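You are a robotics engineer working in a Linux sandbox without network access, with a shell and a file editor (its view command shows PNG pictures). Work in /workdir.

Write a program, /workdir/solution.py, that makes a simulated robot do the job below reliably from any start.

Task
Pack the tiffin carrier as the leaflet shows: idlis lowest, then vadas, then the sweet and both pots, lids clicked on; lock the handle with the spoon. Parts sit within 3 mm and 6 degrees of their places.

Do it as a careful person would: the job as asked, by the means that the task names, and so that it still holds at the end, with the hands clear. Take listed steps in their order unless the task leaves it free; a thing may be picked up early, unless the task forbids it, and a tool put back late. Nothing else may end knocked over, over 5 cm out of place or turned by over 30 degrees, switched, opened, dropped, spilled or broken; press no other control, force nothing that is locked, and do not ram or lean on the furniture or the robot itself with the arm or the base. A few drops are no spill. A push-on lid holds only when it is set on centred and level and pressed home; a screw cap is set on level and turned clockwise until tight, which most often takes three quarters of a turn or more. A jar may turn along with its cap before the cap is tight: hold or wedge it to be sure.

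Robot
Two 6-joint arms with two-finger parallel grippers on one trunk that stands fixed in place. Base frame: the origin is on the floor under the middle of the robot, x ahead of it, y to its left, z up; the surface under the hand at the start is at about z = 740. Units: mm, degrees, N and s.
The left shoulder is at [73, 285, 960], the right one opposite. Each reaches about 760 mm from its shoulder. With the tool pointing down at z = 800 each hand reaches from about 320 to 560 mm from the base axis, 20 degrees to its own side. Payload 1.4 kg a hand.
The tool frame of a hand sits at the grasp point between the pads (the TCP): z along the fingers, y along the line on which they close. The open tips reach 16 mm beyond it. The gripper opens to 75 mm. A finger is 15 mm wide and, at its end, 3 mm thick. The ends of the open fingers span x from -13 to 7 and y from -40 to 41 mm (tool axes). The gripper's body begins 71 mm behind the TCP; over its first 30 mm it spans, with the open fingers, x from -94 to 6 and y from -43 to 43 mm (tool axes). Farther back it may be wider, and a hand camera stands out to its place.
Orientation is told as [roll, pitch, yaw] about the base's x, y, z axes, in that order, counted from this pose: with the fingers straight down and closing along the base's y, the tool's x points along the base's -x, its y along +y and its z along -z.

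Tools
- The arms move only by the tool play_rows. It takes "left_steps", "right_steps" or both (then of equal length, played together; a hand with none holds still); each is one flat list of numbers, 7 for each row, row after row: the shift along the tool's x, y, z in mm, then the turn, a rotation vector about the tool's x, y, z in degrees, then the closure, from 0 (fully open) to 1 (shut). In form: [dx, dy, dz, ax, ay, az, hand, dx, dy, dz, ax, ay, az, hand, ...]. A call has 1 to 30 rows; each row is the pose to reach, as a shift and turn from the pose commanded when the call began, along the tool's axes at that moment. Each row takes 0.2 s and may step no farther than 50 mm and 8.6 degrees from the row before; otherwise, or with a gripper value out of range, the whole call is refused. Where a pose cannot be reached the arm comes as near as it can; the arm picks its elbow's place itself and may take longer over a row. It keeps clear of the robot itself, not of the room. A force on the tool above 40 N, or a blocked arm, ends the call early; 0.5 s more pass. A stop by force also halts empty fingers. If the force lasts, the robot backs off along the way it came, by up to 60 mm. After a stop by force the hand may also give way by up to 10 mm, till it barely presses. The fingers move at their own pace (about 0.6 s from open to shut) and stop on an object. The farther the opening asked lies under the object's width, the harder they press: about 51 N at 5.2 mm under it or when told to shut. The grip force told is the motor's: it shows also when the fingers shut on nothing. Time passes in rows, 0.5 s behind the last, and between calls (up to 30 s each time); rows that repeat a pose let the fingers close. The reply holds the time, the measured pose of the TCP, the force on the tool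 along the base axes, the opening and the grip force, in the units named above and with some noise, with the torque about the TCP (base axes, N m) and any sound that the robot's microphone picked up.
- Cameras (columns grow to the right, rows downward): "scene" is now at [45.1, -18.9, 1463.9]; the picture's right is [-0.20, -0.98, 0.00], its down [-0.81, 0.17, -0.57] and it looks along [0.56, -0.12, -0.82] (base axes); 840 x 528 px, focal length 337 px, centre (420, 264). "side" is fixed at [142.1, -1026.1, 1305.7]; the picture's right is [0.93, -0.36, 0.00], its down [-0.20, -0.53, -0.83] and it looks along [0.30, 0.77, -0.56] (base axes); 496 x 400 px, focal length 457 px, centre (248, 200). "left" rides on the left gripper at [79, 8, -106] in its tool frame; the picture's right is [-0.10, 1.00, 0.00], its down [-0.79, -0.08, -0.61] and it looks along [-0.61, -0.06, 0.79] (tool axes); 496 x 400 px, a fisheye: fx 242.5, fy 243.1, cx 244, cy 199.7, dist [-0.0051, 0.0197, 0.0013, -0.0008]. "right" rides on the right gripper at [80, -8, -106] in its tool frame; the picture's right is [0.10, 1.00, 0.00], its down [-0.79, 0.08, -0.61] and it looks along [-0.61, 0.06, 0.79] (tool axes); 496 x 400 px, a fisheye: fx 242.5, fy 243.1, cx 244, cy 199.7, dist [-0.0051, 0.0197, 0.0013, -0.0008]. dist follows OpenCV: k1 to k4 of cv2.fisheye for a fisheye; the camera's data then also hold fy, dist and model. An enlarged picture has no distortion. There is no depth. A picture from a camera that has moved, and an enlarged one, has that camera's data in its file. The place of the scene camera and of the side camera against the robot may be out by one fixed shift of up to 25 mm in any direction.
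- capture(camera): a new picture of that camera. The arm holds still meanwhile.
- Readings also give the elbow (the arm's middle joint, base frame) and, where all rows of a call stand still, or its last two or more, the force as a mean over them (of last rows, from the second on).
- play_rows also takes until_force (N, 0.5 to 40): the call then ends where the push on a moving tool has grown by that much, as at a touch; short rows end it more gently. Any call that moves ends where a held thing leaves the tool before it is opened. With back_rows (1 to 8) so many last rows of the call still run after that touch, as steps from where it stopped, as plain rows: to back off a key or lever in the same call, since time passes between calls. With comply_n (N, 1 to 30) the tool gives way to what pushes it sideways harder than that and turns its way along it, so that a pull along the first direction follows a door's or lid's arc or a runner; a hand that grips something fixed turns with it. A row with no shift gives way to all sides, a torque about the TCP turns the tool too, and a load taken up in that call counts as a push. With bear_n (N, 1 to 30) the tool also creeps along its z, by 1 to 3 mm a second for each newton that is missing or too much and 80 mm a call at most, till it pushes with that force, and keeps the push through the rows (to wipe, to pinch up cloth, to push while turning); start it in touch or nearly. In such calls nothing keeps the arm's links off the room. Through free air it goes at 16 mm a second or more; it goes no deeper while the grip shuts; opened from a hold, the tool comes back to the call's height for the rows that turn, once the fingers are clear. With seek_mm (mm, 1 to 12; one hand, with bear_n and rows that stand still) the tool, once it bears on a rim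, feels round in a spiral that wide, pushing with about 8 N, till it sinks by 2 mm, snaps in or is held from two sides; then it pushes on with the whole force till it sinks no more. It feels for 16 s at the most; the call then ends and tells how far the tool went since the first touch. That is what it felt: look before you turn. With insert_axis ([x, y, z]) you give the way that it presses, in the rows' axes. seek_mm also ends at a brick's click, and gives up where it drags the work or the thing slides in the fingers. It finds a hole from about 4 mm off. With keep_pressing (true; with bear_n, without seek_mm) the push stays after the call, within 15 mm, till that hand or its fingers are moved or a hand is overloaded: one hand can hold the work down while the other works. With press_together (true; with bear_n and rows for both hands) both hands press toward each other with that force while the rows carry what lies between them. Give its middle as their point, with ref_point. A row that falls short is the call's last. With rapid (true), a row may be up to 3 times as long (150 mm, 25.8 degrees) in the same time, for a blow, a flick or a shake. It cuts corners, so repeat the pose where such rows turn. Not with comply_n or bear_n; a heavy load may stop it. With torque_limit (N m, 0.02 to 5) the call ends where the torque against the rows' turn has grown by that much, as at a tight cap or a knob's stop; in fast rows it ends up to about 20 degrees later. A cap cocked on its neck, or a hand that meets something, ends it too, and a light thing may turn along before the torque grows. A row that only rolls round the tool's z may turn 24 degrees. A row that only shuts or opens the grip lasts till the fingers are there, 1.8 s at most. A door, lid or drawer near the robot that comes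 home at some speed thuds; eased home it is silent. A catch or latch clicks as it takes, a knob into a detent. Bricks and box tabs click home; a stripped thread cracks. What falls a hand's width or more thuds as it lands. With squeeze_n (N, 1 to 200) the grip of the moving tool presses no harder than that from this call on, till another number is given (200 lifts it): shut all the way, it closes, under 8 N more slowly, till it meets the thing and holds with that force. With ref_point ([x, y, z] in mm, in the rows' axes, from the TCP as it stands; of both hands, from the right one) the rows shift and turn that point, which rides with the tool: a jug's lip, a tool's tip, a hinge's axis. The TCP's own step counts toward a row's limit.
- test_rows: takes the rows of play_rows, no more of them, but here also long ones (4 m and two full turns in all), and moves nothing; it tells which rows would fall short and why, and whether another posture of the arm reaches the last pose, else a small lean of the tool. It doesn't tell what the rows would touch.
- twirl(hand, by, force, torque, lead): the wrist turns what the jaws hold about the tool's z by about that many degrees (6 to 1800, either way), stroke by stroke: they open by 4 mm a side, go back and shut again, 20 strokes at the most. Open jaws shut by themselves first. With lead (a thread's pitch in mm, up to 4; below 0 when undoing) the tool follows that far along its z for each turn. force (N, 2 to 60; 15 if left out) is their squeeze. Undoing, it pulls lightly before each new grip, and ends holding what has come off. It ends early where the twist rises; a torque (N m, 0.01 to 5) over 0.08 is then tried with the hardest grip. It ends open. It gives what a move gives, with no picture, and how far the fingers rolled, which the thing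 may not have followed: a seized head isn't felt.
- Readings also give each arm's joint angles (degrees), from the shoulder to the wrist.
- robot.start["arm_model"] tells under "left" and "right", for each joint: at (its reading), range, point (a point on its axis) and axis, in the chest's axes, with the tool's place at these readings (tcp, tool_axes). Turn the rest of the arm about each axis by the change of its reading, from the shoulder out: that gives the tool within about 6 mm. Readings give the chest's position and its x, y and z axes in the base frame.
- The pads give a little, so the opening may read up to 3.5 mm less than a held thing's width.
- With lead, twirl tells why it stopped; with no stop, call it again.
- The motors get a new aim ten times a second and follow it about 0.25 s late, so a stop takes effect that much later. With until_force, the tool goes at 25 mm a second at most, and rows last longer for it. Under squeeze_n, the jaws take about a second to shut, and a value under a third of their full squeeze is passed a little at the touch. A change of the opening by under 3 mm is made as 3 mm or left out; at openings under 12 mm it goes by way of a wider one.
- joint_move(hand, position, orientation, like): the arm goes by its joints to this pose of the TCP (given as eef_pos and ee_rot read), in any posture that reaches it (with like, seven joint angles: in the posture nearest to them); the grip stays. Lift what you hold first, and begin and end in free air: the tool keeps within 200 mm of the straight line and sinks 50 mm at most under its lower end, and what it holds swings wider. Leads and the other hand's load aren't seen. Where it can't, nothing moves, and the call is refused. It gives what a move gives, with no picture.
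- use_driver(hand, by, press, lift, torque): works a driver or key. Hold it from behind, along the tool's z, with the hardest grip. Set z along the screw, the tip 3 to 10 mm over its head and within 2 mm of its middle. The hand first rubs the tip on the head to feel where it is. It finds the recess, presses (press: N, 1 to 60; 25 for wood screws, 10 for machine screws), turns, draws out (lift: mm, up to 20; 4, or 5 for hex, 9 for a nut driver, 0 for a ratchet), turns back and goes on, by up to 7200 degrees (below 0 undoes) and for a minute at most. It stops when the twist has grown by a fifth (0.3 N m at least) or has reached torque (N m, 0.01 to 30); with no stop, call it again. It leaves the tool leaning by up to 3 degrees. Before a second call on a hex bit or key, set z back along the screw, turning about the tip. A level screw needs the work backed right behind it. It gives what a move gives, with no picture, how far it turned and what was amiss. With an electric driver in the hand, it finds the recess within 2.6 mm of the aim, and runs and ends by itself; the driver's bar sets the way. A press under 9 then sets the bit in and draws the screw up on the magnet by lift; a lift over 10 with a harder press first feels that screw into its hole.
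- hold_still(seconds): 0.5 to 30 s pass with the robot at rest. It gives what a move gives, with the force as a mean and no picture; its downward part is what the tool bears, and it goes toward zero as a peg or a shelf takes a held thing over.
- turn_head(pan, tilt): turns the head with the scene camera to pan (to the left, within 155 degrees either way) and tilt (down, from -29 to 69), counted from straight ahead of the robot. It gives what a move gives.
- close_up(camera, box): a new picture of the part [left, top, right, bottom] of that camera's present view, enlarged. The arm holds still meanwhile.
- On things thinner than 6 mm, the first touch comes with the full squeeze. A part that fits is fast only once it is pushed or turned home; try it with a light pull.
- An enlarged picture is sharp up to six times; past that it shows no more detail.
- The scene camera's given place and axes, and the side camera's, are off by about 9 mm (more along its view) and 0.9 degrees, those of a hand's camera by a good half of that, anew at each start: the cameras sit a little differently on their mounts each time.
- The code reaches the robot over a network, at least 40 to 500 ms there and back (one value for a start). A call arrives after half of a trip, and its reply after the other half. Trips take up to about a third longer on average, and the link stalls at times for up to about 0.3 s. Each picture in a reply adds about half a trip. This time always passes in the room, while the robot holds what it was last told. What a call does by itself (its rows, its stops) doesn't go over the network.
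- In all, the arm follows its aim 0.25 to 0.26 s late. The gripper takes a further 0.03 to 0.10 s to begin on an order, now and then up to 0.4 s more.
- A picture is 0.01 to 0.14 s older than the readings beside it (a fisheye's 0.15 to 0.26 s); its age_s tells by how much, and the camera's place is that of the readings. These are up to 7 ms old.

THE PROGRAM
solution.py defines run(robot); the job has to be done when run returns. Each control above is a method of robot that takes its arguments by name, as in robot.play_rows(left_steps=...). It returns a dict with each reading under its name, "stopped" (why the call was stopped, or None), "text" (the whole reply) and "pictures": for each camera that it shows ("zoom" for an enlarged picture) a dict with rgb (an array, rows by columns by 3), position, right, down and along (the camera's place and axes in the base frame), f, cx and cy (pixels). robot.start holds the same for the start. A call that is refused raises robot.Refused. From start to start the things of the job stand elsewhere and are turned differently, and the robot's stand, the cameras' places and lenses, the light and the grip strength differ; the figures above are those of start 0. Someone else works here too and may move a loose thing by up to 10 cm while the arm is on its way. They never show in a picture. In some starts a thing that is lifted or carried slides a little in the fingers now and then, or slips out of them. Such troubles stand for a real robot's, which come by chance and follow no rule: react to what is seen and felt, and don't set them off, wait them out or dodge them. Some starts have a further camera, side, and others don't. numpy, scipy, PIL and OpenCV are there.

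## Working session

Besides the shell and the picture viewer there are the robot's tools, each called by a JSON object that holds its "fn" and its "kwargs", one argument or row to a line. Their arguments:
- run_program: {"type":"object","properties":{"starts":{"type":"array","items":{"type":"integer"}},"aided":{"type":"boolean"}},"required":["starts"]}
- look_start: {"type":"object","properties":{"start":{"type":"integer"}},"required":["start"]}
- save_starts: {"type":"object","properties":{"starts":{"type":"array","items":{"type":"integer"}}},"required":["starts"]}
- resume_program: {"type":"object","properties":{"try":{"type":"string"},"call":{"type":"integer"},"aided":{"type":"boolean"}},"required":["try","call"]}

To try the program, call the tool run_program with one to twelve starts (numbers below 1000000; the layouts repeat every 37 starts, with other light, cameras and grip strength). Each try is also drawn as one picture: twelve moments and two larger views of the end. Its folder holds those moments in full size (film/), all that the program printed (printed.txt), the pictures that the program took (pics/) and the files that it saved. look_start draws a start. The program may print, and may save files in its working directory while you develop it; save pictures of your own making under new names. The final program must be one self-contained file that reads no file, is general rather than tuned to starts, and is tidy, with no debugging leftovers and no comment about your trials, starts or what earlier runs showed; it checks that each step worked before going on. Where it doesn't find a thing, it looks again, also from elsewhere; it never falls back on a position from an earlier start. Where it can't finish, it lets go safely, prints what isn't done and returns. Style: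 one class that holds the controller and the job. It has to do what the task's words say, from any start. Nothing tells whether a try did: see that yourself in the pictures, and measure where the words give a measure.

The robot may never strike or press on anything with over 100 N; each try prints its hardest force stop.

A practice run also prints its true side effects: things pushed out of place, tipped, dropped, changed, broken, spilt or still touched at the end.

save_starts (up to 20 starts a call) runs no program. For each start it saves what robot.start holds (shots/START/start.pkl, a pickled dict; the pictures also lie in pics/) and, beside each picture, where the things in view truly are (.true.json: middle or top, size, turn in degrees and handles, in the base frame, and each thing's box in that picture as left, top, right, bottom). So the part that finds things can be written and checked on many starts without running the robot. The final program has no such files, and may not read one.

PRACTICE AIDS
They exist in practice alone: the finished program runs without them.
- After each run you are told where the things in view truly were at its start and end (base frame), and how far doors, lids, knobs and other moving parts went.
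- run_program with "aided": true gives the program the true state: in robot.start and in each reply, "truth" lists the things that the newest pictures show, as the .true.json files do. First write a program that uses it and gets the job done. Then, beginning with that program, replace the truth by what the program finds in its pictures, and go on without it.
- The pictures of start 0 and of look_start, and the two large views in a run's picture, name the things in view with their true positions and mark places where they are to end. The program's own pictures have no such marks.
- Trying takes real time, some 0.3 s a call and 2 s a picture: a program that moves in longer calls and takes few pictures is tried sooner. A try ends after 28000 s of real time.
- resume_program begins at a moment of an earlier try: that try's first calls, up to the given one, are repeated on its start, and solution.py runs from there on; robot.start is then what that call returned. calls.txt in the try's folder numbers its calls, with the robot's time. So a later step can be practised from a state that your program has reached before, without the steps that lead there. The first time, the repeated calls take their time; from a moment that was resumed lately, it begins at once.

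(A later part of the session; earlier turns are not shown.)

{"fn": "run_program", "kwargs": {
  "starts": [0,7,10,11],
  "aided": true
}}

```text
start 0: the program ran to its end; ended at 1282 s after 535 calls; force stops 0; side effects: none; picture: runs/026_start0/film.png
truly, at the start (base frame, mm): tiffin frame middle [496.0, -198.0, 833.0], turned 89.0 degrees; tiffin tin middle [595.0, -13.0, 766.0], turned -27.0 degrees; tiffin tin middle [592.0, -367.0, 766.0], turned 97.0 degrees; tiffin tin middle [566.0, 191.0, 766.0], turned -54.0 degrees; idli middle [366.0, 153.0, 755.0], turned -85.0 degrees; vada middle [288.0, 146.0, 754.0], turned -85.0 degrees; idli middle [372.0, 75.0, 755.0], turned -85.0 degrees; vada middle [294.0, 69.0, 754.0], turned -85.0 degrees; idli middle [378.0, -3.0, 755.0], turned -85.0 degrees; vada middle [301.0, -9.0, 754.0], turned -85.0 degrees; chutney pot middle [264.0, -421.0, 755.0], turned -159.0 degrees; chutney pot middle [476.0, -341.0, 755.0], turned 57.0 degrees; laddoo sweet middle [379.0, -215.0, 758.0], turned -168.0 degrees; tiffin lid middle [652.0, -545.0, 752.0], turned 178.0 degrees; carrying handle middle [407.0, -504.0, 765.0], turned 135.0 degrees; tiffin spoon middle [298.0, -566.0, 754.0], turned -90.0 degrees
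truly, at the end (base frame, mm): tiffin frame middle [392.0, -143.0, 833.0], turned 62.0 degrees; tiffin tin middle [392.0, -143.0, 770.0], turned 62.0 degrees; tiffin tin middle [392.0, -143.0, 816.0], turned -118.0 degrees; tiffin tin middle [566.0, 191.0, 766.0], turned -54.0 degrees; idli middle [417.0, -157.0, 761.0], turned -93.0 degrees; vada middle [288.0, 146.0, 754.0], turned -85.0 degrees; idli middle [367.0, -161.0, 761.0], turned -74.0 degrees; vada middle [294.0, 69.0, 754.0], turned -85.0 degrees; idli middle [392.0, -112.0, 761.0], turned -60.0 degrees; vada middle [388.0, -112.0, 806.0], turned -69.0 degrees; chutney pot middle [264.0, -421.0, 755.0], turned -159.0 degrees; chutney pot middle [476.0, -341.0, 755.0], turned 57.0 degrees; laddoo sweet middle [287.0, -240.0, 758.0], turned -142.0 degrees; tiffin lid middle [652.0, -545.0, 752.0], turned 178.0 degrees; carrying handle middle [407.0, -504.0, 765.0], turned 135.0 degrees; tiffin spoon middle [298.0, -566.0, 754.0], turned -90.0 degrees
FAILED RuntimeError('gave up at the first vada')

start 7: the program ran to its end; ended at 1458 s after 731 calls; force stops 0; side effects: none; picture: runs/026_start7/film.png
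truly, at the start (base frame, mm): tiffin frame middle [452.0, -195.0, 833.0], turned 93.0 degrees; tiffin tin middle [577.0, -35.0, 766.0], turned 20.0 degrees; tiffin tin middle [584.0, -360.0, 766.0], turned -21.0 degrees; tiffin tin middle [576.0, 191.0, 766.0], turned 116.0 degrees; idli middle [376.0, 152.0, 755.0], turned -84.0 degrees; vada middle [299.0, 144.0, 754.0], turned -84.0 degrees; idli middle [385.0, 74.0, 755.0], turned -84.0 degrees; vada middle [307.0, 66.0, 754.0], turned -84.0 degrees; idli middle [393.0, -3.0, 755.0], turned -84.0 degrees; vada middle [315.0, -11.0, 754.0], turned -84.0 degrees; chutney pot middle [610.0, -175.0, 755.0], turned -145.0 degrees; chutney pot middle [308.0, -148.0, 755.0], turned 151.0 degrees; laddoo sweet middle [331.0, -258.0, 758.0], turned 154.0 degrees; tiffin lid middle [559.0, -575.0, 752.0], turned 70.0 degrees; carrying handle middle [375.0, -562.0, 765.0], turned -85.0 degrees; tiffin spoon middle [306.0, -549.0, 754.0], turned -89.0 degrees
truly, at the end (base frame, mm): tiffin frame middle [381.0, -137.0, 833.0], turned 61.0 degrees; tiffin tin middle [381.0, -137.0, 770.0], turned 60.0 degrees; tiffin tin middle [381.0, -137.0, 816.0], turned 61.0 degrees; tiffin tin middle [381.0, -135.0, 862.0], turned 61.0 degrees; idli middle [376.0, 152.0, 755.0], turned -84.0 degrees; vada middle [299.0, 144.0, 754.0], turned -84.0 degrees; idli middle [385.0, 74.0, 755.0], turned -84.0 degrees; vada middle [307.0, 66.0, 754.0], turned -84.0 degrees; idli middle [393.0, -3.0, 755.0], turned -84.0 degrees; vada middle [315.0, -11.0, 754.0], turned -84.0 degrees; chutney pot middle [351.0, -152.0, 857.0], turned -56.0 degrees; chutney pot middle [383.0, -104.0, 857.0], turned -167.0 degrees; laddoo sweet middle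 [395.0, -158.0, 860.0], turned 84.0 degrees; tiffin lid middle [559.0, -575.0, 752.0], turned 70.0 degrees; carrying handle middle [375.0, -562.0, 765.0], turned -85.0 degrees; tiffin spoon middle [306.0, -549.0, 754.0], turned -89.0 degrees
FAILED RuntimeError("gave up at the first pot's lid")

start 10: the program ran to its end; ended at 1278 s after 594 calls; force stops 0; side effects: none; picture: runs/026_start10/film.png
truly, at the start (base frame, mm): tiffin frame middle [561.0, -170.0, 833.0], turned -11.0 degrees; tiffin tin middle [551.0, 3.0, 766.0], turned 71.0 degrees; tiffin tin middle [567.0, -343.0, 766.0], turned -5.0 degrees; tiffin tin middle [556.0, 195.0, 766.0], turned -24.0 degrees; idli middle [366.0, 185.0, 755.0], turned -89.0 degrees; vada middle [288.0, 184.0, 754.0], turned -89.0 degrees; idli middle [367.0, 107.0, 755.0], turned -89.0 degrees; vada middle [289.0, 106.0, 754.0], turned -89.0 degrees; idli middle [368.0, 29.0, 755.0], turned -89.0 degrees; vada middle [290.0, 28.0, 754.0], turned -89.0 degrees; chutney pot middle [461.0, -637.0, 755.0], turned 27.0 degrees; chutney pot middle [364.0, -290.0, 755.0], turned 121.0 degrees; laddoo sweet middle [321.0, -92.0, 758.0], turned -160.0 degrees; tiffin lid middle [589.0, -613.0, 752.0], turned -24.0 degrees; carrying handle middle [399.0, -439.0, 765.0], turned 138.0 degrees; tiffin spoon middle [334.0, -615.0, 754.0], turned -116.0 degrees
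truly, at the end (base frame, mm): tiffin frame middle [448.0, -93.0, 833.0], turned 57.0 degrees; tiffin tin middle [449.0, -92.0, 770.0], turned 58.0 degrees; tiffin tin middle [449.0, -92.0, 816.0], turned 57.0 degrees; tiffin tin middle [449.0, -92.0, 862.0], turned -123.0 degrees; idli middle [366.0, 185.0, 755.0], turned -89.0 degrees; vada middle [288.0, 184.0, 754.0], turned -89.0 degrees; idli middle [367.0, 107.0, 755.0], turned -89.0 degrees; vada middle [289.0, 106.0, 754.0], turned -89.0 degrees; idli middle [368.0, 29.0, 755.0], turned -89.0 degrees; vada middle [290.0, 28.0, 754.0], turned -89.0 degrees; chutney pot middle [478.0, -76.0, 857.0], turned 86.0 degrees; chutney pot middle [451.0, -114.0, 857.0], turned 96.0 degrees; laddoo sweet middle [425.0, -76.0, 860.0], turned 68.0 degrees; tiffin lid middle [589.0, -613.0, 752.0], turned -24.0 degrees; carrying handle middle [399.0, -439.0, 765.0], turned 138.0 degrees; tiffin spoon middle [334.0, -615.0, 754.0], turned -116.0 degrees
FAILED RuntimeError("gave up at the first pot's lid")

start 11: the program ran to its end; ended at 718 s after 360 calls; force stops 0; side effects: none; picture: runs/026_start11/film.png
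truly, at the start (base frame, mm): tiffin frame middle [449.0, -114.0, 833.0], turned -177.0 degrees; tiffin tin middle [623.0, 70.0, 766.0], turned -18.0 degrees; tiffin tin middle [546.0, -282.0, 766.0], turned 19.0 degrees; tiffin tin middle [572.0, 252.0, 766.0], turned 176.0 degrees; idli middle [407.0, 204.0, 755.0], turned -90.0 degrees; vada middle [329.0, 204.0, 754.0], turned -90.0 degrees; idli middle [407.0, 126.0, 755.0], turned -90.0 degrees; vada middle [329.0, 126.0, 754.0], turned -90.0 degrees; idli middle [406.0, 48.0, 755.0], turned -90.0 degrees; vada middle [328.0, 48.0, 754.0], turned -90.0 degrees; chutney pot middle [597.0, -85.0, 755.0], turned -150.0 degrees; chutney pot middle [378.0, -249.0, 755.0], turned -103.0 degrees; laddoo sweet middle [291.0, -247.0, 758.0], turned -158.0 degrees; tiffin lid middle [578.0, -473.0, 752.0], turned 9.0 degrees; carrying handle middle [426.0, -499.0, 765.0], turned 108.0 degrees; tiffin spoon middle [312.0, -524.0, 754.0], turned -61.0 degrees
truly, at the end (base frame, mm): tiffin frame middle [410.0, -109.0, 833.0], turned -126.0 degrees; tiffin tin middle [410.0, -110.0, 816.0], turned -126.0 degrees; tiffin tin middle [411.0, -109.0, 770.0], turned 54.0 degrees; tiffin tin middle [410.0, -110.0, 862.0], turned 53.0 degrees; idli middle [407.0, 204.0, 755.0], turned -90.0 degrees; vada middle [329.0, 204.0, 754.0], turned -90.0 degrees; idli middle [407.0, 126.0, 755.0], turned -90.0 degrees; vada middle [329.0, 126.0, 754.0], turned -90.0 degrees; idli middle [406.0, 48.0, 755.0], turned -90.0 degrees; vada middle [328.0, 48.0, 754.0], turned -90.0 degrees; chutney pot middle [597.0, -85.0, 755.0], turned -150.0 degrees; chutney pot middle [378.0, -249.0, 755.0], turned -103.0 degrees; laddoo sweet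 middle [291.0, -247.0, 758.0], turned -158.0 degrees; tiffin lid middle [411.0, -110.0, 894.0], turned 54.0 degrees; carrying handle middle [411.0, -110.0, 931.0], turned -126.0 degrees; tiffin spoon middle [399.0, -124.0, 912.0], turned -126.0 degrees
```

```bash
cd /workdir; W=200 dev/lg 026_start10 2; W=200 dev/lg 026_start11 2
```

```text
== 026_start10
STEP 2 the frame call 59 t 108 real 154 cpu 28
#59 TAKE frame0 right tilt 15 side 0 room 23/39 at [558 -166 740]
#68 taken True [-0.3 -0.6 0.5 -0.2 0.2 0.1]
TRUE in frame:
STEP 3 the tin for the idlis call 78 t 151 real 210 cpu 36
#78 TAKE tin0 left tilt 32 side 0 room 36/39 at [547 6 740]
#90 taken True [-0.2 -1.4 1.5 -1.3 1.3 0.1]
#99 TAKE tin0 right tilt 32 side 0 room 9/13 at [580 21 740]
#115 taken False
#115 TAKE tin0 right tilt 32 side 0 room 8/13 at [581 19 740]
#133 taken True [-0.7 -1.1 4.6 -2.0 -0.2 -9.4]
#152 seat [0.18 -0.49 -1.47]
#157 tin off [1.10 -0.20 -1.73 0.24 0.48 0.11]
TRUE in frame: tin[1.4 -0.3 30.0]y0t0
STEP 7 the tin for the vadas call 157 t 342 real 400 cpu 56
#157 TAKE tin2 right tilt 12 side 0 room 39/18 at [563 -340 740]
#168 taken True [0.6 -0.5 1.6 -1.6 -0.7 1.2]
#186 seat [-0.39 0.39 -0.03]
#190 tin off [0.76 0.00 -0.33 0.32 0.36 -0.11]
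TRUE in frame: tin[1.4 -0.3 30.0]y0t0 tin[1.4 -0.3 76.0]y0t0
STEP 11 the top tin call 190 t 412 real 482 cpu 63
#190 TAKE tin1 left tilt 32 side 0 room 39/19 at [554 200 740]
#202 taken True [-0.1 -0.9 0.7 -1.2 -1.2 -0.3]
#219 seat [0.09 -0.05 0.38]
#223 tin off [1.01 -0.19 0.31 0.49 -0.31 0.53]
TRUE in frame: tin[1.4 -0.3 30.0]y0t0 tin[1.4 -0.3 76.0]y0t0 tin[1.4 -0.3 122.0]y0t0
STEP 12 the sweet call 223 t 489 real 588 cpu 68
#223 TAKE laddoo0 right tilt -2 side 0 room 15/6 at [315 -87 740]
#237 taken True [-2.8 -0.0 -0.4 0.3 -1.3 -0.1]
#251 seat [0.76 1.02 0.74]
#255 laddoo off [0.36 -0.62 0.00]
TRUE in frame: tin[1.4 -0.3 30.0]y0t0 tin[1.4 -0.3 76.0]y0t0 tin[1.4 -0.3 122.0]y0t0 laddoo[2.6 29.1 120.0]y10t0
STEP 13 the first pot call 255 t 573 real 697 cpu 77
#255 TAKE pot1 left tilt 42 side 0 room 29/9 at [357 -286 740]
#272 taken True [0.6 -0.1 1.0 -0.3 0.0 -0.4]
#290 seat [0.34 -1.28 0.43]
#294 pot off [1.96 -0.51 0.00]
#294 TAKE pot1 left tilt 44 side 0 room 7/8 at [442 -118 842]
#304 taken True [0.8 -0.1 0.2 -0.3 0.1 -0.3]
#319 seat [0.35 -0.48 0.74]
#323 pot off [-0.55 -0.18 0.00]
TRUE in frame: tin[1.4 -0.3 30.0]y0t0 tin[1.4 -0.3 76.0]y0t0 tin[1.4 -0.3 122.0]y0t0 pot[-25.7 -15.5 117.0]y34t0 laddoo[2.6 29.1 120.0]y10t0
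STEP 14 the second pot call 323 t 747 real 953 cpu 100
#323 TAKE pot0 right tilt 44 side 0 room 15/8 at [452 -635 740]
#335 taken True [0.4 0.0 -0.6 0.0 0.7 0.7]
#349 seat [1.38 -0.17 1.11]
#353 pot off [2.25 -0.32 0.00]
#353 TAKE pot0 right tilt 46 side 0 room 5/8 at [469 -75 842]
#362 taken True [-0.1 -0.1 -0.5 -0.0 0.4 0.5]
#373 seat [0.33 -0.33 1.90]
#377 pot off [-0.09 -0.42 0.00]
TRUE in frame: tin[1.4 -0.3 30.0]y0t0 tin[1.4 -0.3 76.0]y0t0 tin[1.4 -0.3 122.0]y0t0 pot[27.0 -15.9 117.0]y27t0 pot[-25.7 -15.5 117.0]y34t0 laddoo[2.6 29.1 120.0]y10t0
STEP 15 the first pot's lid call 377 t 874 real 1126 cpu 116
#377 TAKE cap0 right tilt 0 side 0 room 8/5 at [381 -183 740]
#388 taken True [1.1 -0.2 -0.2 -0.2 -0.3 -0.1]
#403 seat [0.50 -0.21 2.12]
#407 cap on pot [-0.17 -1.06 25.95 0.34 -0.06 169.81]
#415 press [1.21 0.52 2.54] [0.00 0.00 -1.00] [0.00 0.15 0.10]
#416 press [1.22 0.71 0.03] [0.00 0.11 -4.50] [0.10 -0.15 1.00]
#417 press [1.43 0.91 -0.92] [0.07 0.00 -8.00] [0.90 0.05 3.50]
#418 press [1.93 0.52 -1.41] [0.70 0.03 -11.50] [-0.50 0.55 5.80]
#419 press [2.04 0.92 -1.66] [0.35 0.42 -15.00] [0.60 0.35 6.00]
#420 press [2.37 1.12 -2.06] [0.77 0.67 -18.50] [0.40 0.55 6.90]
#421 press [2.96 0.36 -2.28] [1.05 1.05 -22.00] [-1.30 0.85 8.40]
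#422 press [3.08 0.46 -2.54] [0.14 1.65 -25.50] [-1.30 0.65 9.80]
#423 press [2.54 1.93 -2.67] [-0.77 2.10 -29.00] [1.20 0.95 9.70]
#424 press [3.04 1.35 -3.31] [0.07 2.77 -32.50] [-1.90 0.25 9.70]
#425 press [3.46 1.27 -3.66] [-1.26 2.94 -36.00] [-2.30 0.05 13.00]
#426 press [3.90 1.48 -4.25] [-2.87 2.98 -39.50] [-1.10 -0.85 13.20]
#427 press [4.41 1.10 -4.94] [-3.64 2.38 -43.00] [-3.10 -0.15 15.50]
#428 press [4.56 1.31 -5.15] [-5.81 2.28 -46.50] [-1.40 -0.75 17.30]
#429 TEXT heard: snap
#429 press [4.48 1.21 -5.65] [-6.79 1.75 -50.00] [-3.10 0.55 17.80]
#430 press [4.72 1.52 -6.00] [-8.96 2.14 -53.50] [-3.20 -0.15 18.40]
#435 cap on pot [-0.10 1.38 24.45 -0.98 -1.74 169.86]
#435 TAKE cap0 right tilt 6 side 0 room 4/5 at [441 -121 866]
#446 taken True [-1.6 -0.1 -1.1 0.2 -2.4 0.1]
#456 seat [1.05 0.51 -0.10]
#460 cap on pot [-4.12 0.83 24.69 0.15 -0.64 174.84]
#465 press [1.57 -0.05 1.56] [0.00 0.00 -1.00] [0.20 -0.25 1.00]
#466 press [1.67 0.23 -0.67] [0.14 -0.17 -4.50] [0.20 1.05 1.50]
#467 press [1.77 0.52 -0.90] [0.28 0.56 -8.00] [1.30 -0.25 4.30]
#468 press [1.96 0.14 -1.11] [1.19 0.39 -11.50] [0.10 -0.25 5.20]
#469 press [1.67 0.52 -1.16] [1.26 0.21 -15.00] [0.30 -0.95 6.20]
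#470 press [1.77 0.33 -1.56] [1.47 -0.45 -18.50] [0.10 -0.95 7.20]
#471 press [2.16 0.04 -1.78] [1.54 -1.12 -22.00] [0.10 -0.05 8.90]
#472 press [2.16 0.44 -2.00] [1.61 -1.16 -25.50] [1.30 0.25 10.50]
#473 press [2.26 0.36 -2.25] [2.52 -0.98 -29.00] [0.40 -0.15 10.30]
#474 press [2.57 0.75 -2.61] [2.80 -1.09 -32.50] [-0.70 -0.75 11.20]
#475 press [2.67 1.06 -2.83] [2.31 -1.61 -36.00] [0.70 0.25 12.70]
#476 press [2.57 1.88 -3.49] [2.80 -1.44 -39.50] [-0.20 -0.75 15.20]
#477 press [2.97 1.89 -3.71] [2.66 -1.96 -43.00] [-0.60 -0.25 15.60]
#478 press [3.07 2.29 -4.07] [2.24 -2.14 -46.50] [0.30 -1.85 17.00]
#479 press [3.27 2.00 -4.27] [2.45 -3.43 -50.00] [-1.20 -1.95 17.50]
#480 press [3.38 2.20 -4.60] [1.61 -4.80 -53.50] [-1.30 -1.15 18.40]
#484 cap on pot [-6.51 2.82 24.21 -1.10 -1.93 174.76]
#484 TAKE cap0 right tilt 6 side 0 room 5/5 at [443 -114 866]
#493 taken True [-2.3 -0.1 -0.7 0.2 -0.3 0.1]
#505 seat [0.45 0.82 0.02]
#509 cap on pot [-3.34 0.31 24.72 -0.11 -0.42 175.11]
#516 press [0.12 -0.09 1.25] [0.00 0.00 -1.00] [-0.10 -0.30 0.20]
#517 press [0.51 -0.58 -0.37] [-0.07 -0.21 -4.50] [0.30 0.80 2.20]
#518 press [0.41 -0.10 -0.77] [0.14 0.35 -8.00] [-0.20 1.00 2.70]
#519 press [0.32 0.97 -0.90] [0.00 1.05 -11.50] [0.80 -0.20 4.70]
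#520 press [0.52 0.97 -1.10] [0.56 0.91 -15.00] [0.80 -0.90 6.60]
#521 press [0.52 0.78 -1.51] [1.12 0.28 -18.50] [0.20 -0.40 6.80]
#522 press [0.61 0.89 -2.12] [1.26 0.00 -22.00] [-0.60 -1.30 9.00]
#523 press [0.71 0.40 -2.14] [0.84 -0.91 -25.50] [0.00 -0.40 9.30]
#524 press [0.71 0.70 -2.60] [0.84 -1.19 -29.00] [0.60 -0.40 10.80]
#525 press [0.81 0.80 -2.83] [1.26 -1.47 -32.50] [0.30 -1.90 12.80]
#526 press [0.90 1.03 -3.07] [1.47 -2.80 -36.00] [0.10 -0.70 14.20]
#527 press [1.20 1.17 -3.40] [1.54 -3.29 -39.50] [0.10 -1.00 14.90]
#528 press [1.40 0.98 -3.86] [1.61 -3.99 -43.00] [0.10 -0.30 15.10]
#529 press [1.50 1.38 -4.10] [1.68 -4.20 -46.50] [-0.50 -1.40 17.60]
#530 press [1.80 1.60 -4.37] [1.33 -5.18 -50.00] [-1.20 -1.00 18.50]
#531 press [1.90 1.99 -4.97] [0.49 -5.88 -53.50] [-1.70 -1.80 21.00]
#535 cap on pot [-5.17 2.17 24.06 -0.81 -1.68 175.17]
TROUBLE a pot's lid does not click on @cap_pot
#535 RECOVER 1
TRUE in frame: tin[1.4 -0.3 30.0]y1t0 tin[1.4 -0.3 76.0]y0t0 tin[1.4 -0.3 122.0]y0t0 pot[30.6 -15.9 117.0]y29t0 pot[-14.1 -15.1 117.0]y40t0 laddoo[1.7 28.5 120.0]y11t0
#557 TAKE cap0 right tilt 14 side 0 room 4/5 at [447 -112 866]
#567 STOP r7 the held thing lef
TROUBLE the cap slipped out of the fingers @ lift_clear/glide/play/send/send/check_hold
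#567 RECOVER 2
TRUE in frame: tin[1.4 -0.3 30.0]y1t0 tin[1.4 -0.3 76.0]y0t0 tin[1.4 -0.3 122.0]y0t0 pot[30.6 -15.9 117.0]y29t0 pot[-16.0 -14.0 117.0]y39t0 laddoo[1.7 28.5 120.0]y11t0
TROUBLE the cap is out of reach @cap_pot/set_in/fetch/move_aside/pull_nearer
== 026_start11
STEP 2 the frame call 57 t 96 real 142 cpu 28
#57 TAKE frame0 right tilt 15 side 0 room 39/39 at [460 -109 740]
#66 taken True [0.1 -0.8 1.5 -0.2 0.0 0.1]
TRUE in frame:
STEP 3 the tin for the idlis call 75 t 134 real 192 cpu 35
#75 TAKE tin2 right tilt 22 side 0 room 39/14 at [557 -277 740]
#84 taken True [0.9 -0.3 0.3 -1.6 -0.3 0.2]
#101 seat [0.44 0.26 -0.38]
#105 tin off [-0.36 0.78 -1.07 -0.17 -0.47 -0.27]
TRUE in frame: tin[0.8 0.6 30.0]y0t0
STEP 7 the tin for the vadas call 105 t 197 real 263 cpu 40
#105 TAKE tin1 left tilt 52 side 0 room 13/11 at [632 76 740]
#116 taken True [0.0 0.2 -0.5 0.3 -0.0 -0.2]
#124 TAKE tin1 right tilt 32 side 0 room 10/13 at [578 58 740]
#137 taken True [0.6 -0.5 2.3 -1.0 0.1 -0.7]
#155 seat [0.64 0.33 -0.43]
#159 tin off [0.46 0.45 -0.32 -0.11 -0.56 -0.32]
TRUE in frame: tin[0.8 0.6 76.0]y0t0 tin[0.0 0.0 30.0]y0t0
STEP 11 the top tin call 159 t 329 real 393 cpu 53
#159 TAKE tin0 left tilt 32 side 0 room 39/19 at [579 259 740]
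#171 taken True [-0.8 -0.9 2.1 -1.7 -0.5 0.2]
#187 seat [-1.33 -1.35 -0.91]
#191 tin off [1.52 -0.09 0.08 -0.12 -0.21 -0.75]
TRUE in frame: tin[0.8 0.6 76.0]y0t0 tin[-0.6 0.8 30.0]y0t0 tin[0.8 0.6 122.0]y-1t0
STEP 17 the carrier's lid call 191 t 398 real 475 cpu 59
#191 TAKE lid0 right tilt 18 side 0 room 39/28 at [591 -467 740]
#203 taken True [-0.1 0.0 1.0 -0.1 0.1 -0.1]
#220 seat [0.30 -0.55 0.11]
#224 lid off [0.50 1.12 -0.75 0.21 -0.20 149.92]
TRUE in frame: tin[0.8 0.6 76.0]y0t0 tin[-0.6 0.8 30.0]y0t0 tin[0.8 0.6 122.0]y-1t0 lid[0.2 1.4 154.0]y0t0
STEP 18 the handle call 224 t 461 real 567 cpu 64
#224 TAKE handle0 right tilt 20 side 0 room 39/29 at [438 -494 740]
#234 taken True [1.1 -0.8 -0.3 -0.9 0.8 -0.1]
#256 wiggle [-1.05 0.79 -6.10] [1.3, -0.2, 0.4]
#262 seat [-0.21 0.17 -0.59]
#266 handle off [0.57 0.62 -0.59 -0.05 0.10 0.33]
TRUE in frame: tin[0.8 0.6 76.0]y0t0 tin[-0.6 0.8 30.0]y0t0 tin[0.8 0.6 122.0]y0t0 lid[0.2 1.4 154.0]y0t0 handle[0.2 1.4 191.0]y0t0
STEP 19 threading the spoon call 266 t 533 real 684 cpu 72
#266 TAKE spoon0 right tilt 0 side 0 room 7/11 at [325 -521 751]
#278 taken True [0.7 -0.0 -0.4 -0.1 1.0 0.0]
#287 TAKE spoon0 right tilt 34 side 0 room 19/39 at [445 -523 740]
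#299 taken True [0.5 -0.6 0.8 0.2 0.6 -0.5]
#306 spoon [-0.36 -0.27 3.48 -0.08 -0.12 -0.27] [-0.11 0.21 0.02]
#312 spoon [-0.62 0.22 0.31 -0.01 0.14 -0.01] [-0.02 -0.01 -0.00]
#318 spoon [0.37 -0.30 1.12 0.07 0.05 -0.05] [-0.05 0.02 0.01]
#324 spoon [-0.84 -0.10 -0.23 0.09 0.15 -0.15] [0.00 0.01 0.00]
#330 spoon [0.33 0.60 1.14 0.23 -0.24 0.34] [-0.16 -0.00 -0.00]
#334 spoon [0.13 -0.59 0.92 -0.10 0.09 -0.10] [-0.03 -0.01 0.00]
#340 spoon [-0.01 0.42 1.06 0.09 0.13 -0.14] [-0.12 0.03 -0.00]
TRUE in frame: tin[0.8 0.6 76.0]y0t0 tin[-0.6 0.8 30.0]y0t0 tin[0.8 0.6 122.0]y-1t0 lid[0.2 1.4 154.0]y0t0 handle[0.2 1.4 191.0]y0t0 spoon[28.6 -0.2 172.0]y0t0
STEP 20 pushing the spoon home call 342 t 678 real 907 cpu 84
#344 spoon [-10.59 0.41 -0.33 0.23 -0.06 -0.21]
#356 spoon [-0.30 0.14 0.01 0.36 -0.05 0.13]
TRUE in frame: tin[0.8 0.6 76.0]y0t0 tin[-0.6 0.8 30.0]y0t0 tin[0.8 0.6 122.0]y-1t0 lid[0.2 1.4 154.0]y0t0 handle[0.2 1.4 191.0]y0t0 spoon[18.6 -0.1 172.0]y0t0
STEP 21 clearing the hands call 356 t 701 real 944 cpu 86
TRUE in frame: tin[0.8 0.6 76.0]y0t0 tin[-0.6 0.8 30.0]y0t0 tin[0.8 0.6 122.0]y-1t0 lid[0.2 1.4 154.0]y0t0 handle[0.2 1.4 191.0]y0t0 spoon[18.6 -0.1 172.0]y0t0
END call 360 t 718 real 959
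```

```bash
cd /workdir; W=170 dev/lg 026_start0 3 | cut -c1-170; W=170 dev/lg 026_start7 12 | grep -v " press \[" ; grep -n "press\|TEXT heard" runs/026_start7/log.txt | grep -B2 -A1 "heard" | cut -c1-120
```

```text
== 026_start0
STEP 3 the tin for the idlis call 104 t 204 real 257 cpu 40
#104 TAKE tin1 right tilt 32 side 0 room 39/13 at [594 -16 740]
#113 taken True [-0.8 -0.3 -0.9 -0.6 -0.4 -1.3]
#131 seat [-0.26 0.79 -0.63]
#135 tin off [-0.14 0.18 -1.71 -0.65 -0.07 1.11]
TRUE in frame: tin[0.0 0.0 30.0]y0t0
STEP 4 the first idli call 135 t 277 real 333 cpu 48
#135 TAKE idli0 left tilt 24 side 8 room 18/6 at [375 -5 744]
#145 STOP r2 the held thing lef
#148 taken True [1.0 0.1 0.3 -0.5 1.3 0.2]
#159 seat [0.57 -1.22 -0.16]
#164 idli off [13.34 28.58 -0.01]
#164 push [-13.41 20.59 -0.00] 5.73 0.00 [42.00 12.00] 8.00
#180 pushed [0.25 0.20 0.00] [0.6, -1.9, -0.1]
#184 push error [0.86 2.10 -0.04] [0.00 0.00 0.00]
#184 idli off [2.16 9.22 0.02]
#184 push [-7.06 6.31 -0.00] 8.00 0.00 [47.00 17.00] 0.00
#200 pushed [-0.05 0.25 0.00] [0.5, -1.0, -0.4]
#204 push error [-2.29 1.30 -0.04] [0.60 1.47 -0.00]
#204 idli off [-2.48 1.14 -0.05]
#204 push [-2.19 -1.63 0.00] -8.93 305.00 [47.00 17.00] -16.00
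#219 pushed [0.39 -1.12 0.00] [1.0, -2.3, -0.2]
#223 push error [-1.95 0.04 -0.02] [-1.00 2.38 -0.00]
#223 idli off [-2.16 0.73 -0.19]
#223 push [-1.67 -1.56 0.00] -12.69 305.00 [47.00 12.00] -16.00
#240 pushed [1.48 -0.97 0.00] [1.4, -1.6, -0.3]
#244 push error [-0.81 -1.23 0.01] [-2.36 2.41 -0.00]
#244 idli off [-1.82 0.19 -0.26]
TRUE in frame: tin[-0.9 -0.5 30.0]y0t0 idli[-27.8 -15.9 21.0]y58t0
STEP 5 the second idli call 244 t 567 real 659 cpu 102
#244 TAKE idli1 left tilt 32 side -8 room 20/6 at [369 73 745]
#254 taken True [-0.2 0.1 -0.5 -0.1 -1.0 0.2]
#271 seat [1.48 -1.47 3.50]
#276 idli off [-10.38 32.60 0.09]
#276 push [-26.72 4.33 -0.00] 3.16 0.00 [42.00 -17.00] 0.00
#293 pushed [0.66 -0.17 0.00] [0.7, -0.9, 0.1]
#297 push error [2.66 -1.18 0.05] [-2.93 1.54 0.00]
#297 idli off [0.90 6.48 0.30]
#297 push [-5.26 3.89 -0.00] 8.00 0.00 [47.00 -17.00] 8.00
#311 pushed [0.08 0.15 -0.00] [-0.5, 0.2, 0.9]
#315 push error [0.72 1.15 0.02] [-1.07 0.72 0.00]
#315 idli off [0.55 1.15 -0.00]
TRUE in frame: tin[-0.0 0.0 30.0]y0t0 idli[26.7 -14.1 21.0]y44t0 idli[-26.9 -15.4 21.0]y58t0
STEP 6 the third idli call 315 t 760 real 922 cpu 136
#315 TAKE idli2 left tilt 44 side 0 room 15/7 at [364 152 745]
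#323 STOP r2 the held thing lef
#326 taken True [0.3 -0.3 -1.0 -0.6 0.6 -0.3]
#340 seat [0.27 -1.63 0.68]
#345 idli off [0.83 2.22 -0.00]
#345 TAKE idli2 left tilt 44 side 0 room 4/7 at [417 -161 750]
#353 STOP r2 the held thing lef
#356 taken True [0.8 -0.2 0.7 -0.3 -1.0 -0.2]
#368 seat [0.66 -1.53 2.05]
#373 idli off [0.04 0.29 -0.00]
TRUE in frame: tin[-0.0 0.0 30.0]y0t0 idli[1.0 30.0 21.0]y25t0 idli[27.6 -13.6 21.0]y44t0 idli[-27.4 -14.6 21.0]y58t0
STEP 7 the tin for the vadas call 373 t 917 real 1133 cpu 163
#373 TAKE tin2 right tilt 12 side 0 room 25/19 at [591 -371 740]
#386 taken True [-0.1 -0.3 -0.0 -1.4 0.1 1.4]
#401 seat [0.22 0.61 -0.59]
#405 tin off [0.48 0.62 -0.93 -0.07 0.28 0.47]
TRUE in frame: tin[-0.0 0.0 30.0]y0t0 tin[0.9 0.5 76.0]y0t0 idli[1.0 30.0 21.0]y25t0 idli[27.6 -13.6 21.0]y44t0 idli[-27.4 -14.6 21.0]y58t0
STEP 8 the first vada call 405 t 995 real 1237 cpu 168
#405 TAKE vada0 left tilt 32 side 8 room 14/7 at [301 -10 743]
#415 STOP r2 the held thing lef
#418 taken True [1.3 -0.1 -0.3 -0.3 -2.5 -0.6]
#435 seat [0.50 -0.86 -0.83]
#440 vada off [14.26 25.71 -0.03]
#440 push [-10.38 20.06 -0.00] 4.58 0.00 [47.00 12.00] 8.00
#456 pushed [-0.57 -1.37 0.00] [0.7, -1.3, 0.3]
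#460 push error [1.83 2.22 -0.00] [-0.57 1.52 0.00]
#460 vada off [4.91 9.37 0.01]
#460 push [-5.87 8.81 -0.00] 7.95 0.00 [36.00 12.00] 8.00
#473 pushed [0.04 0.09 0.00] [0.3, -1.1, 0.0]
#477 push error [0.13 -2.76 0.00] [0.71 3.00 -0.00]
#477 vada off [0.03 -2.77 0.07]
#477 push [2.45 -1.29 -0.00] -20.00
TROUBLE the vada is out of reach @push_in/set_in/fetch/move_aside/pull_nearer
#477 RECOVER 1
TRUE in frame: tin[-0.0 0.0 30.0]y0t0 tin[-0.0 0.0 76.0]y0t0 idli[0.6 28.6 21.0]y25t0 idli[27.6 -13.6 21.0]y44t0 idli[-27.4 -14.6 21.0]y58t0 vada[-25.5 -18.1 66.0]y49t0
#506 vada off [0.00 -2.77 0.09]
#506 push [2.44 -1.31 -0.00] -20.00
TROUBLE the vada is out of reach @push_in/set_in/fetch/move_aside/pull_nearer
#506 RECOVER 2
TRUE in frame: tin[0.0 0.0 30.0]y0t0 tin[0.0 0.0 76.0]y0t0 idli[0.6 28.6 21.0]y25t0 idli[27.6 -13.6 21.0]y44t0 idli[-27.4 -14.6 21.0]y58t0 vada[-25.5 -18.1 66.0]y49t0
#535 vada off [-0.01 -2.77 0.09]
#535 push [2.43 -1.32 -0.00] -20.00
TROUBLE the vada is out of reach @push_in/set_in/fetch/move_aside/pull_nearer
== 026_start7
STEP 12 the sweet call 189 t 387 real 487 cpu 57
#189 TAKE laddoo0 right tilt 44 side 0 room 18/8 at [326 -257 740]
#200 STOP r2 the held thing lef
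#203 taken True [-0.6 0.3 -1.6 1.0 -0.6 -0.2]
#213 seat [1.48 0.69 -0.40]
#217 laddoo off [-1.15 -1.68 -0.00]
#217 TAKE laddoo0 left tilt 44 side 0 room 7/6 at [398 -154 842]
#231 taken True [1.0 0.3 2.8 1.0 -0.3 -0.1]
#243 seat [-0.45 -1.60 1.91]
#248 laddoo off [1.47 0.93 0.00]
TRUE in frame: tin[-1.4 0.4 30.0]y0t0 tin[-1.4 0.4 76.0]y0t0 tin[-0.0 0.0 122.0]y0t0 laddoo[1.8 31.9 120.0]y25t0
STEP 13 the first pot call 248 t 529 real 663 cpu 73
#248 TAKE pot0 right tilt 40 side 0 room 33/9 at [393 -318 740]
#261 taken True [2.4 -0.3 0.6 -0.2 -0.1 -0.3]
#274 seat [1.28 1.08 0.16]
#279 pot off [-3.14 0.34 0.00]
#279 TAKE pot0 right tilt 38 side 0 room 6/10 at [375 -108 842]
#289 taken True [-0.5 -0.3 -0.6 -0.4 0.2 0.1]
#301 seat [1.17 1.01 -0.11]
#306 pot off [-0.83 1.13 0.00]
TRUE in frame: tin[-1.8 1.3 30.0]y0t0 tin[-1.4 0.4 76.0]y0t0 tin[-0.0 0.0 122.0]y0t0 pot[-26.7 -13.7 117.0]y-27t0 laddoo[1.8 31.9 120.0]y25t0
STEP 14 the second pot call 306 t 662 real 873 cpu 90
#306 TAKE pot1 right tilt 26 side 0 room 21/20 at [605 -176 740]
#313 taken False
#313 TAKE pot1 right tilt 8 side 0 room 12/7 at [540 -114 740]
#325 taken True [-0.4 -0.1 -2.6 -0.1 -0.0 -0.4]
#336 seat [0.80 -0.30 -0.05]
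#340 pot off [-1.46 0.42 -0.00]
TRUE in frame: tin[-1.8 1.3 30.0]y0t0 tin[-1.4 0.4 76.0]y0t0 tin[-0.0 0.0 122.0]y0t0 pot[25.2 -14.6 117.0]y64t0 pot[-26.7 -13.7 117.0]y-27t0 laddoo[1.8 31.9 120.0]y25t0
STEP 15 the first pot's lid call 340 t 750 real 1003 cpu 108
#340 TAKE cap1 right tilt 32 side 0 room 27/5 at [292 -350 740]
#350 taken True [-0.1 -0.0 0.5 0.0 -0.4 -0.0]
TROUBLE the cap does not go to its place @cap_pot/set_in/insert
#363 RECOVER 1
TRUE in frame: tin[-1.8 1.3 30.0]y0t0 tin[-1.4 0.4 76.0]y0t0 tin[-0.0 0.0 122.0]y0t0 pot[25.2 -14.6 117.0]y64t0 pot[-26.7 -13.7 117.0]y-27t0 laddoo[1.8 31.9 120.0]y25t0
#389 TAKE cap1 right tilt 32 side 0 room 22/5 at [523 -98 740]
#399 taken True [-1.0 -0.1 0.2 -0.2 -0.6 -0.2]
#413 seat [0.12 -0.01 -0.27]
#417 cap on pot [0.47 -0.47 24.23 -1.88 -0.25 -9.92]
#433 TEXT heard: snap
#443 cap on pot [-0.28 -1.79 23.05 -2.04 -0.50 -9.96]
#443 TAKE cap1 right tilt 38 side 0 room 4/5 at [377 -108 865]
#453 taken True [-2.5 0.1 -1.5 0.3 0.1 -0.0]
#468 seat [0.69 -1.77 0.19]
#472 cap on pot [-0.32 0.01 23.93 -1.54 0.35 -10.41]
#498 cap on pot [0.03 -1.08 22.49 -2.17 -0.33 -10.22]
#498 TAKE cap1 right tilt 38 side 0 room 5/5 at [377 -106 864]
#507 taken True [-0.7 -0.1 -0.8 -0.0 -0.1 -0.0]
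#521 seat [-0.28 -1.14 -1.31]
#525 cap on pot [-0.14 -0.47 23.43 -1.63 -0.19 -10.17]
#551 cap on pot [-0.03 -1.78 23.01 -2.03 -0.34 -10.22]
TROUBLE a pot's lid does not click on @cap_pot
#551 RECOVER 2
TRUE in frame: tin[-0.9 -0.5 30.0]y-1t0 tin[-0.9 -0.5 76.0]y0t0 tin[-1.3 -1.8 122.0]y0t0 pot[27.7 -19.0 117.0]y64t0 pot[-29.0 -13.8 117.0]y-38t0 laddoo[11.6 22.4 120.0]y2
#570 TAKE cap1 right tilt 38 side 0 room 4/5 at [377 -108 865]
#581 taken True [-0.8 -0.0 -1.5 0.1 -0.0 -0.0]
#594 seat [-0.15 -1.00 -1.77]
#598 cap on pot [0.01 -0.54 23.13 -1.68 -0.18 -10.08]
#624 cap on pot [-0.12 -1.60 22.75 -1.98 -0.42 -10.11]
#624 TAKE cap1 right tilt 38 side 0 room 4/5 at [378 -106 864]
#634 taken True [-1.3 0.1 -2.2 0.3 0.1 0.1]
#646 seat [0.04 -1.00 -1.24]
#650 cap on pot [0.23 -0.14 23.25 -1.78 -0.05 -10.30]
#676 cap on pot [0.20 -1.59 23.03 -2.14 -0.23 -10.36]
#676 TAKE cap1 right tilt 38 side 0 room 4/5 at [378 -105 865]
#686 taken True [-1.7 0.0 -0.4 0.1 -0.1 0.1]
#701 seat [-0.15 -1.15 -0.02]
#705 cap on pot [0.17 0.37 23.78 -1.81 -0.05 -10.15]
#731 cap on pot [0.40 -1.20 22.61 -2.44 -0.34 -9.93]
TROUBLE a pot's lid does not click on @cap_pot
576:   #431 NOTE press [1.19 0.85 -1.79] [0.21 -4.48 -29.00] [-1.75 -1.90 13.20]
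577:   #432 NOTE press [1.17 0.64 -1.98] [-1.02 -5.81 -32.50] [-1.65 -1.60 14.50]
578:   #433 TEXT heard: snap
579:   #433 NOTE press [1.27 0.63 -3.37] [-2.17 -6.93 -36.00] [-0.75 -3.20 15.50]
```

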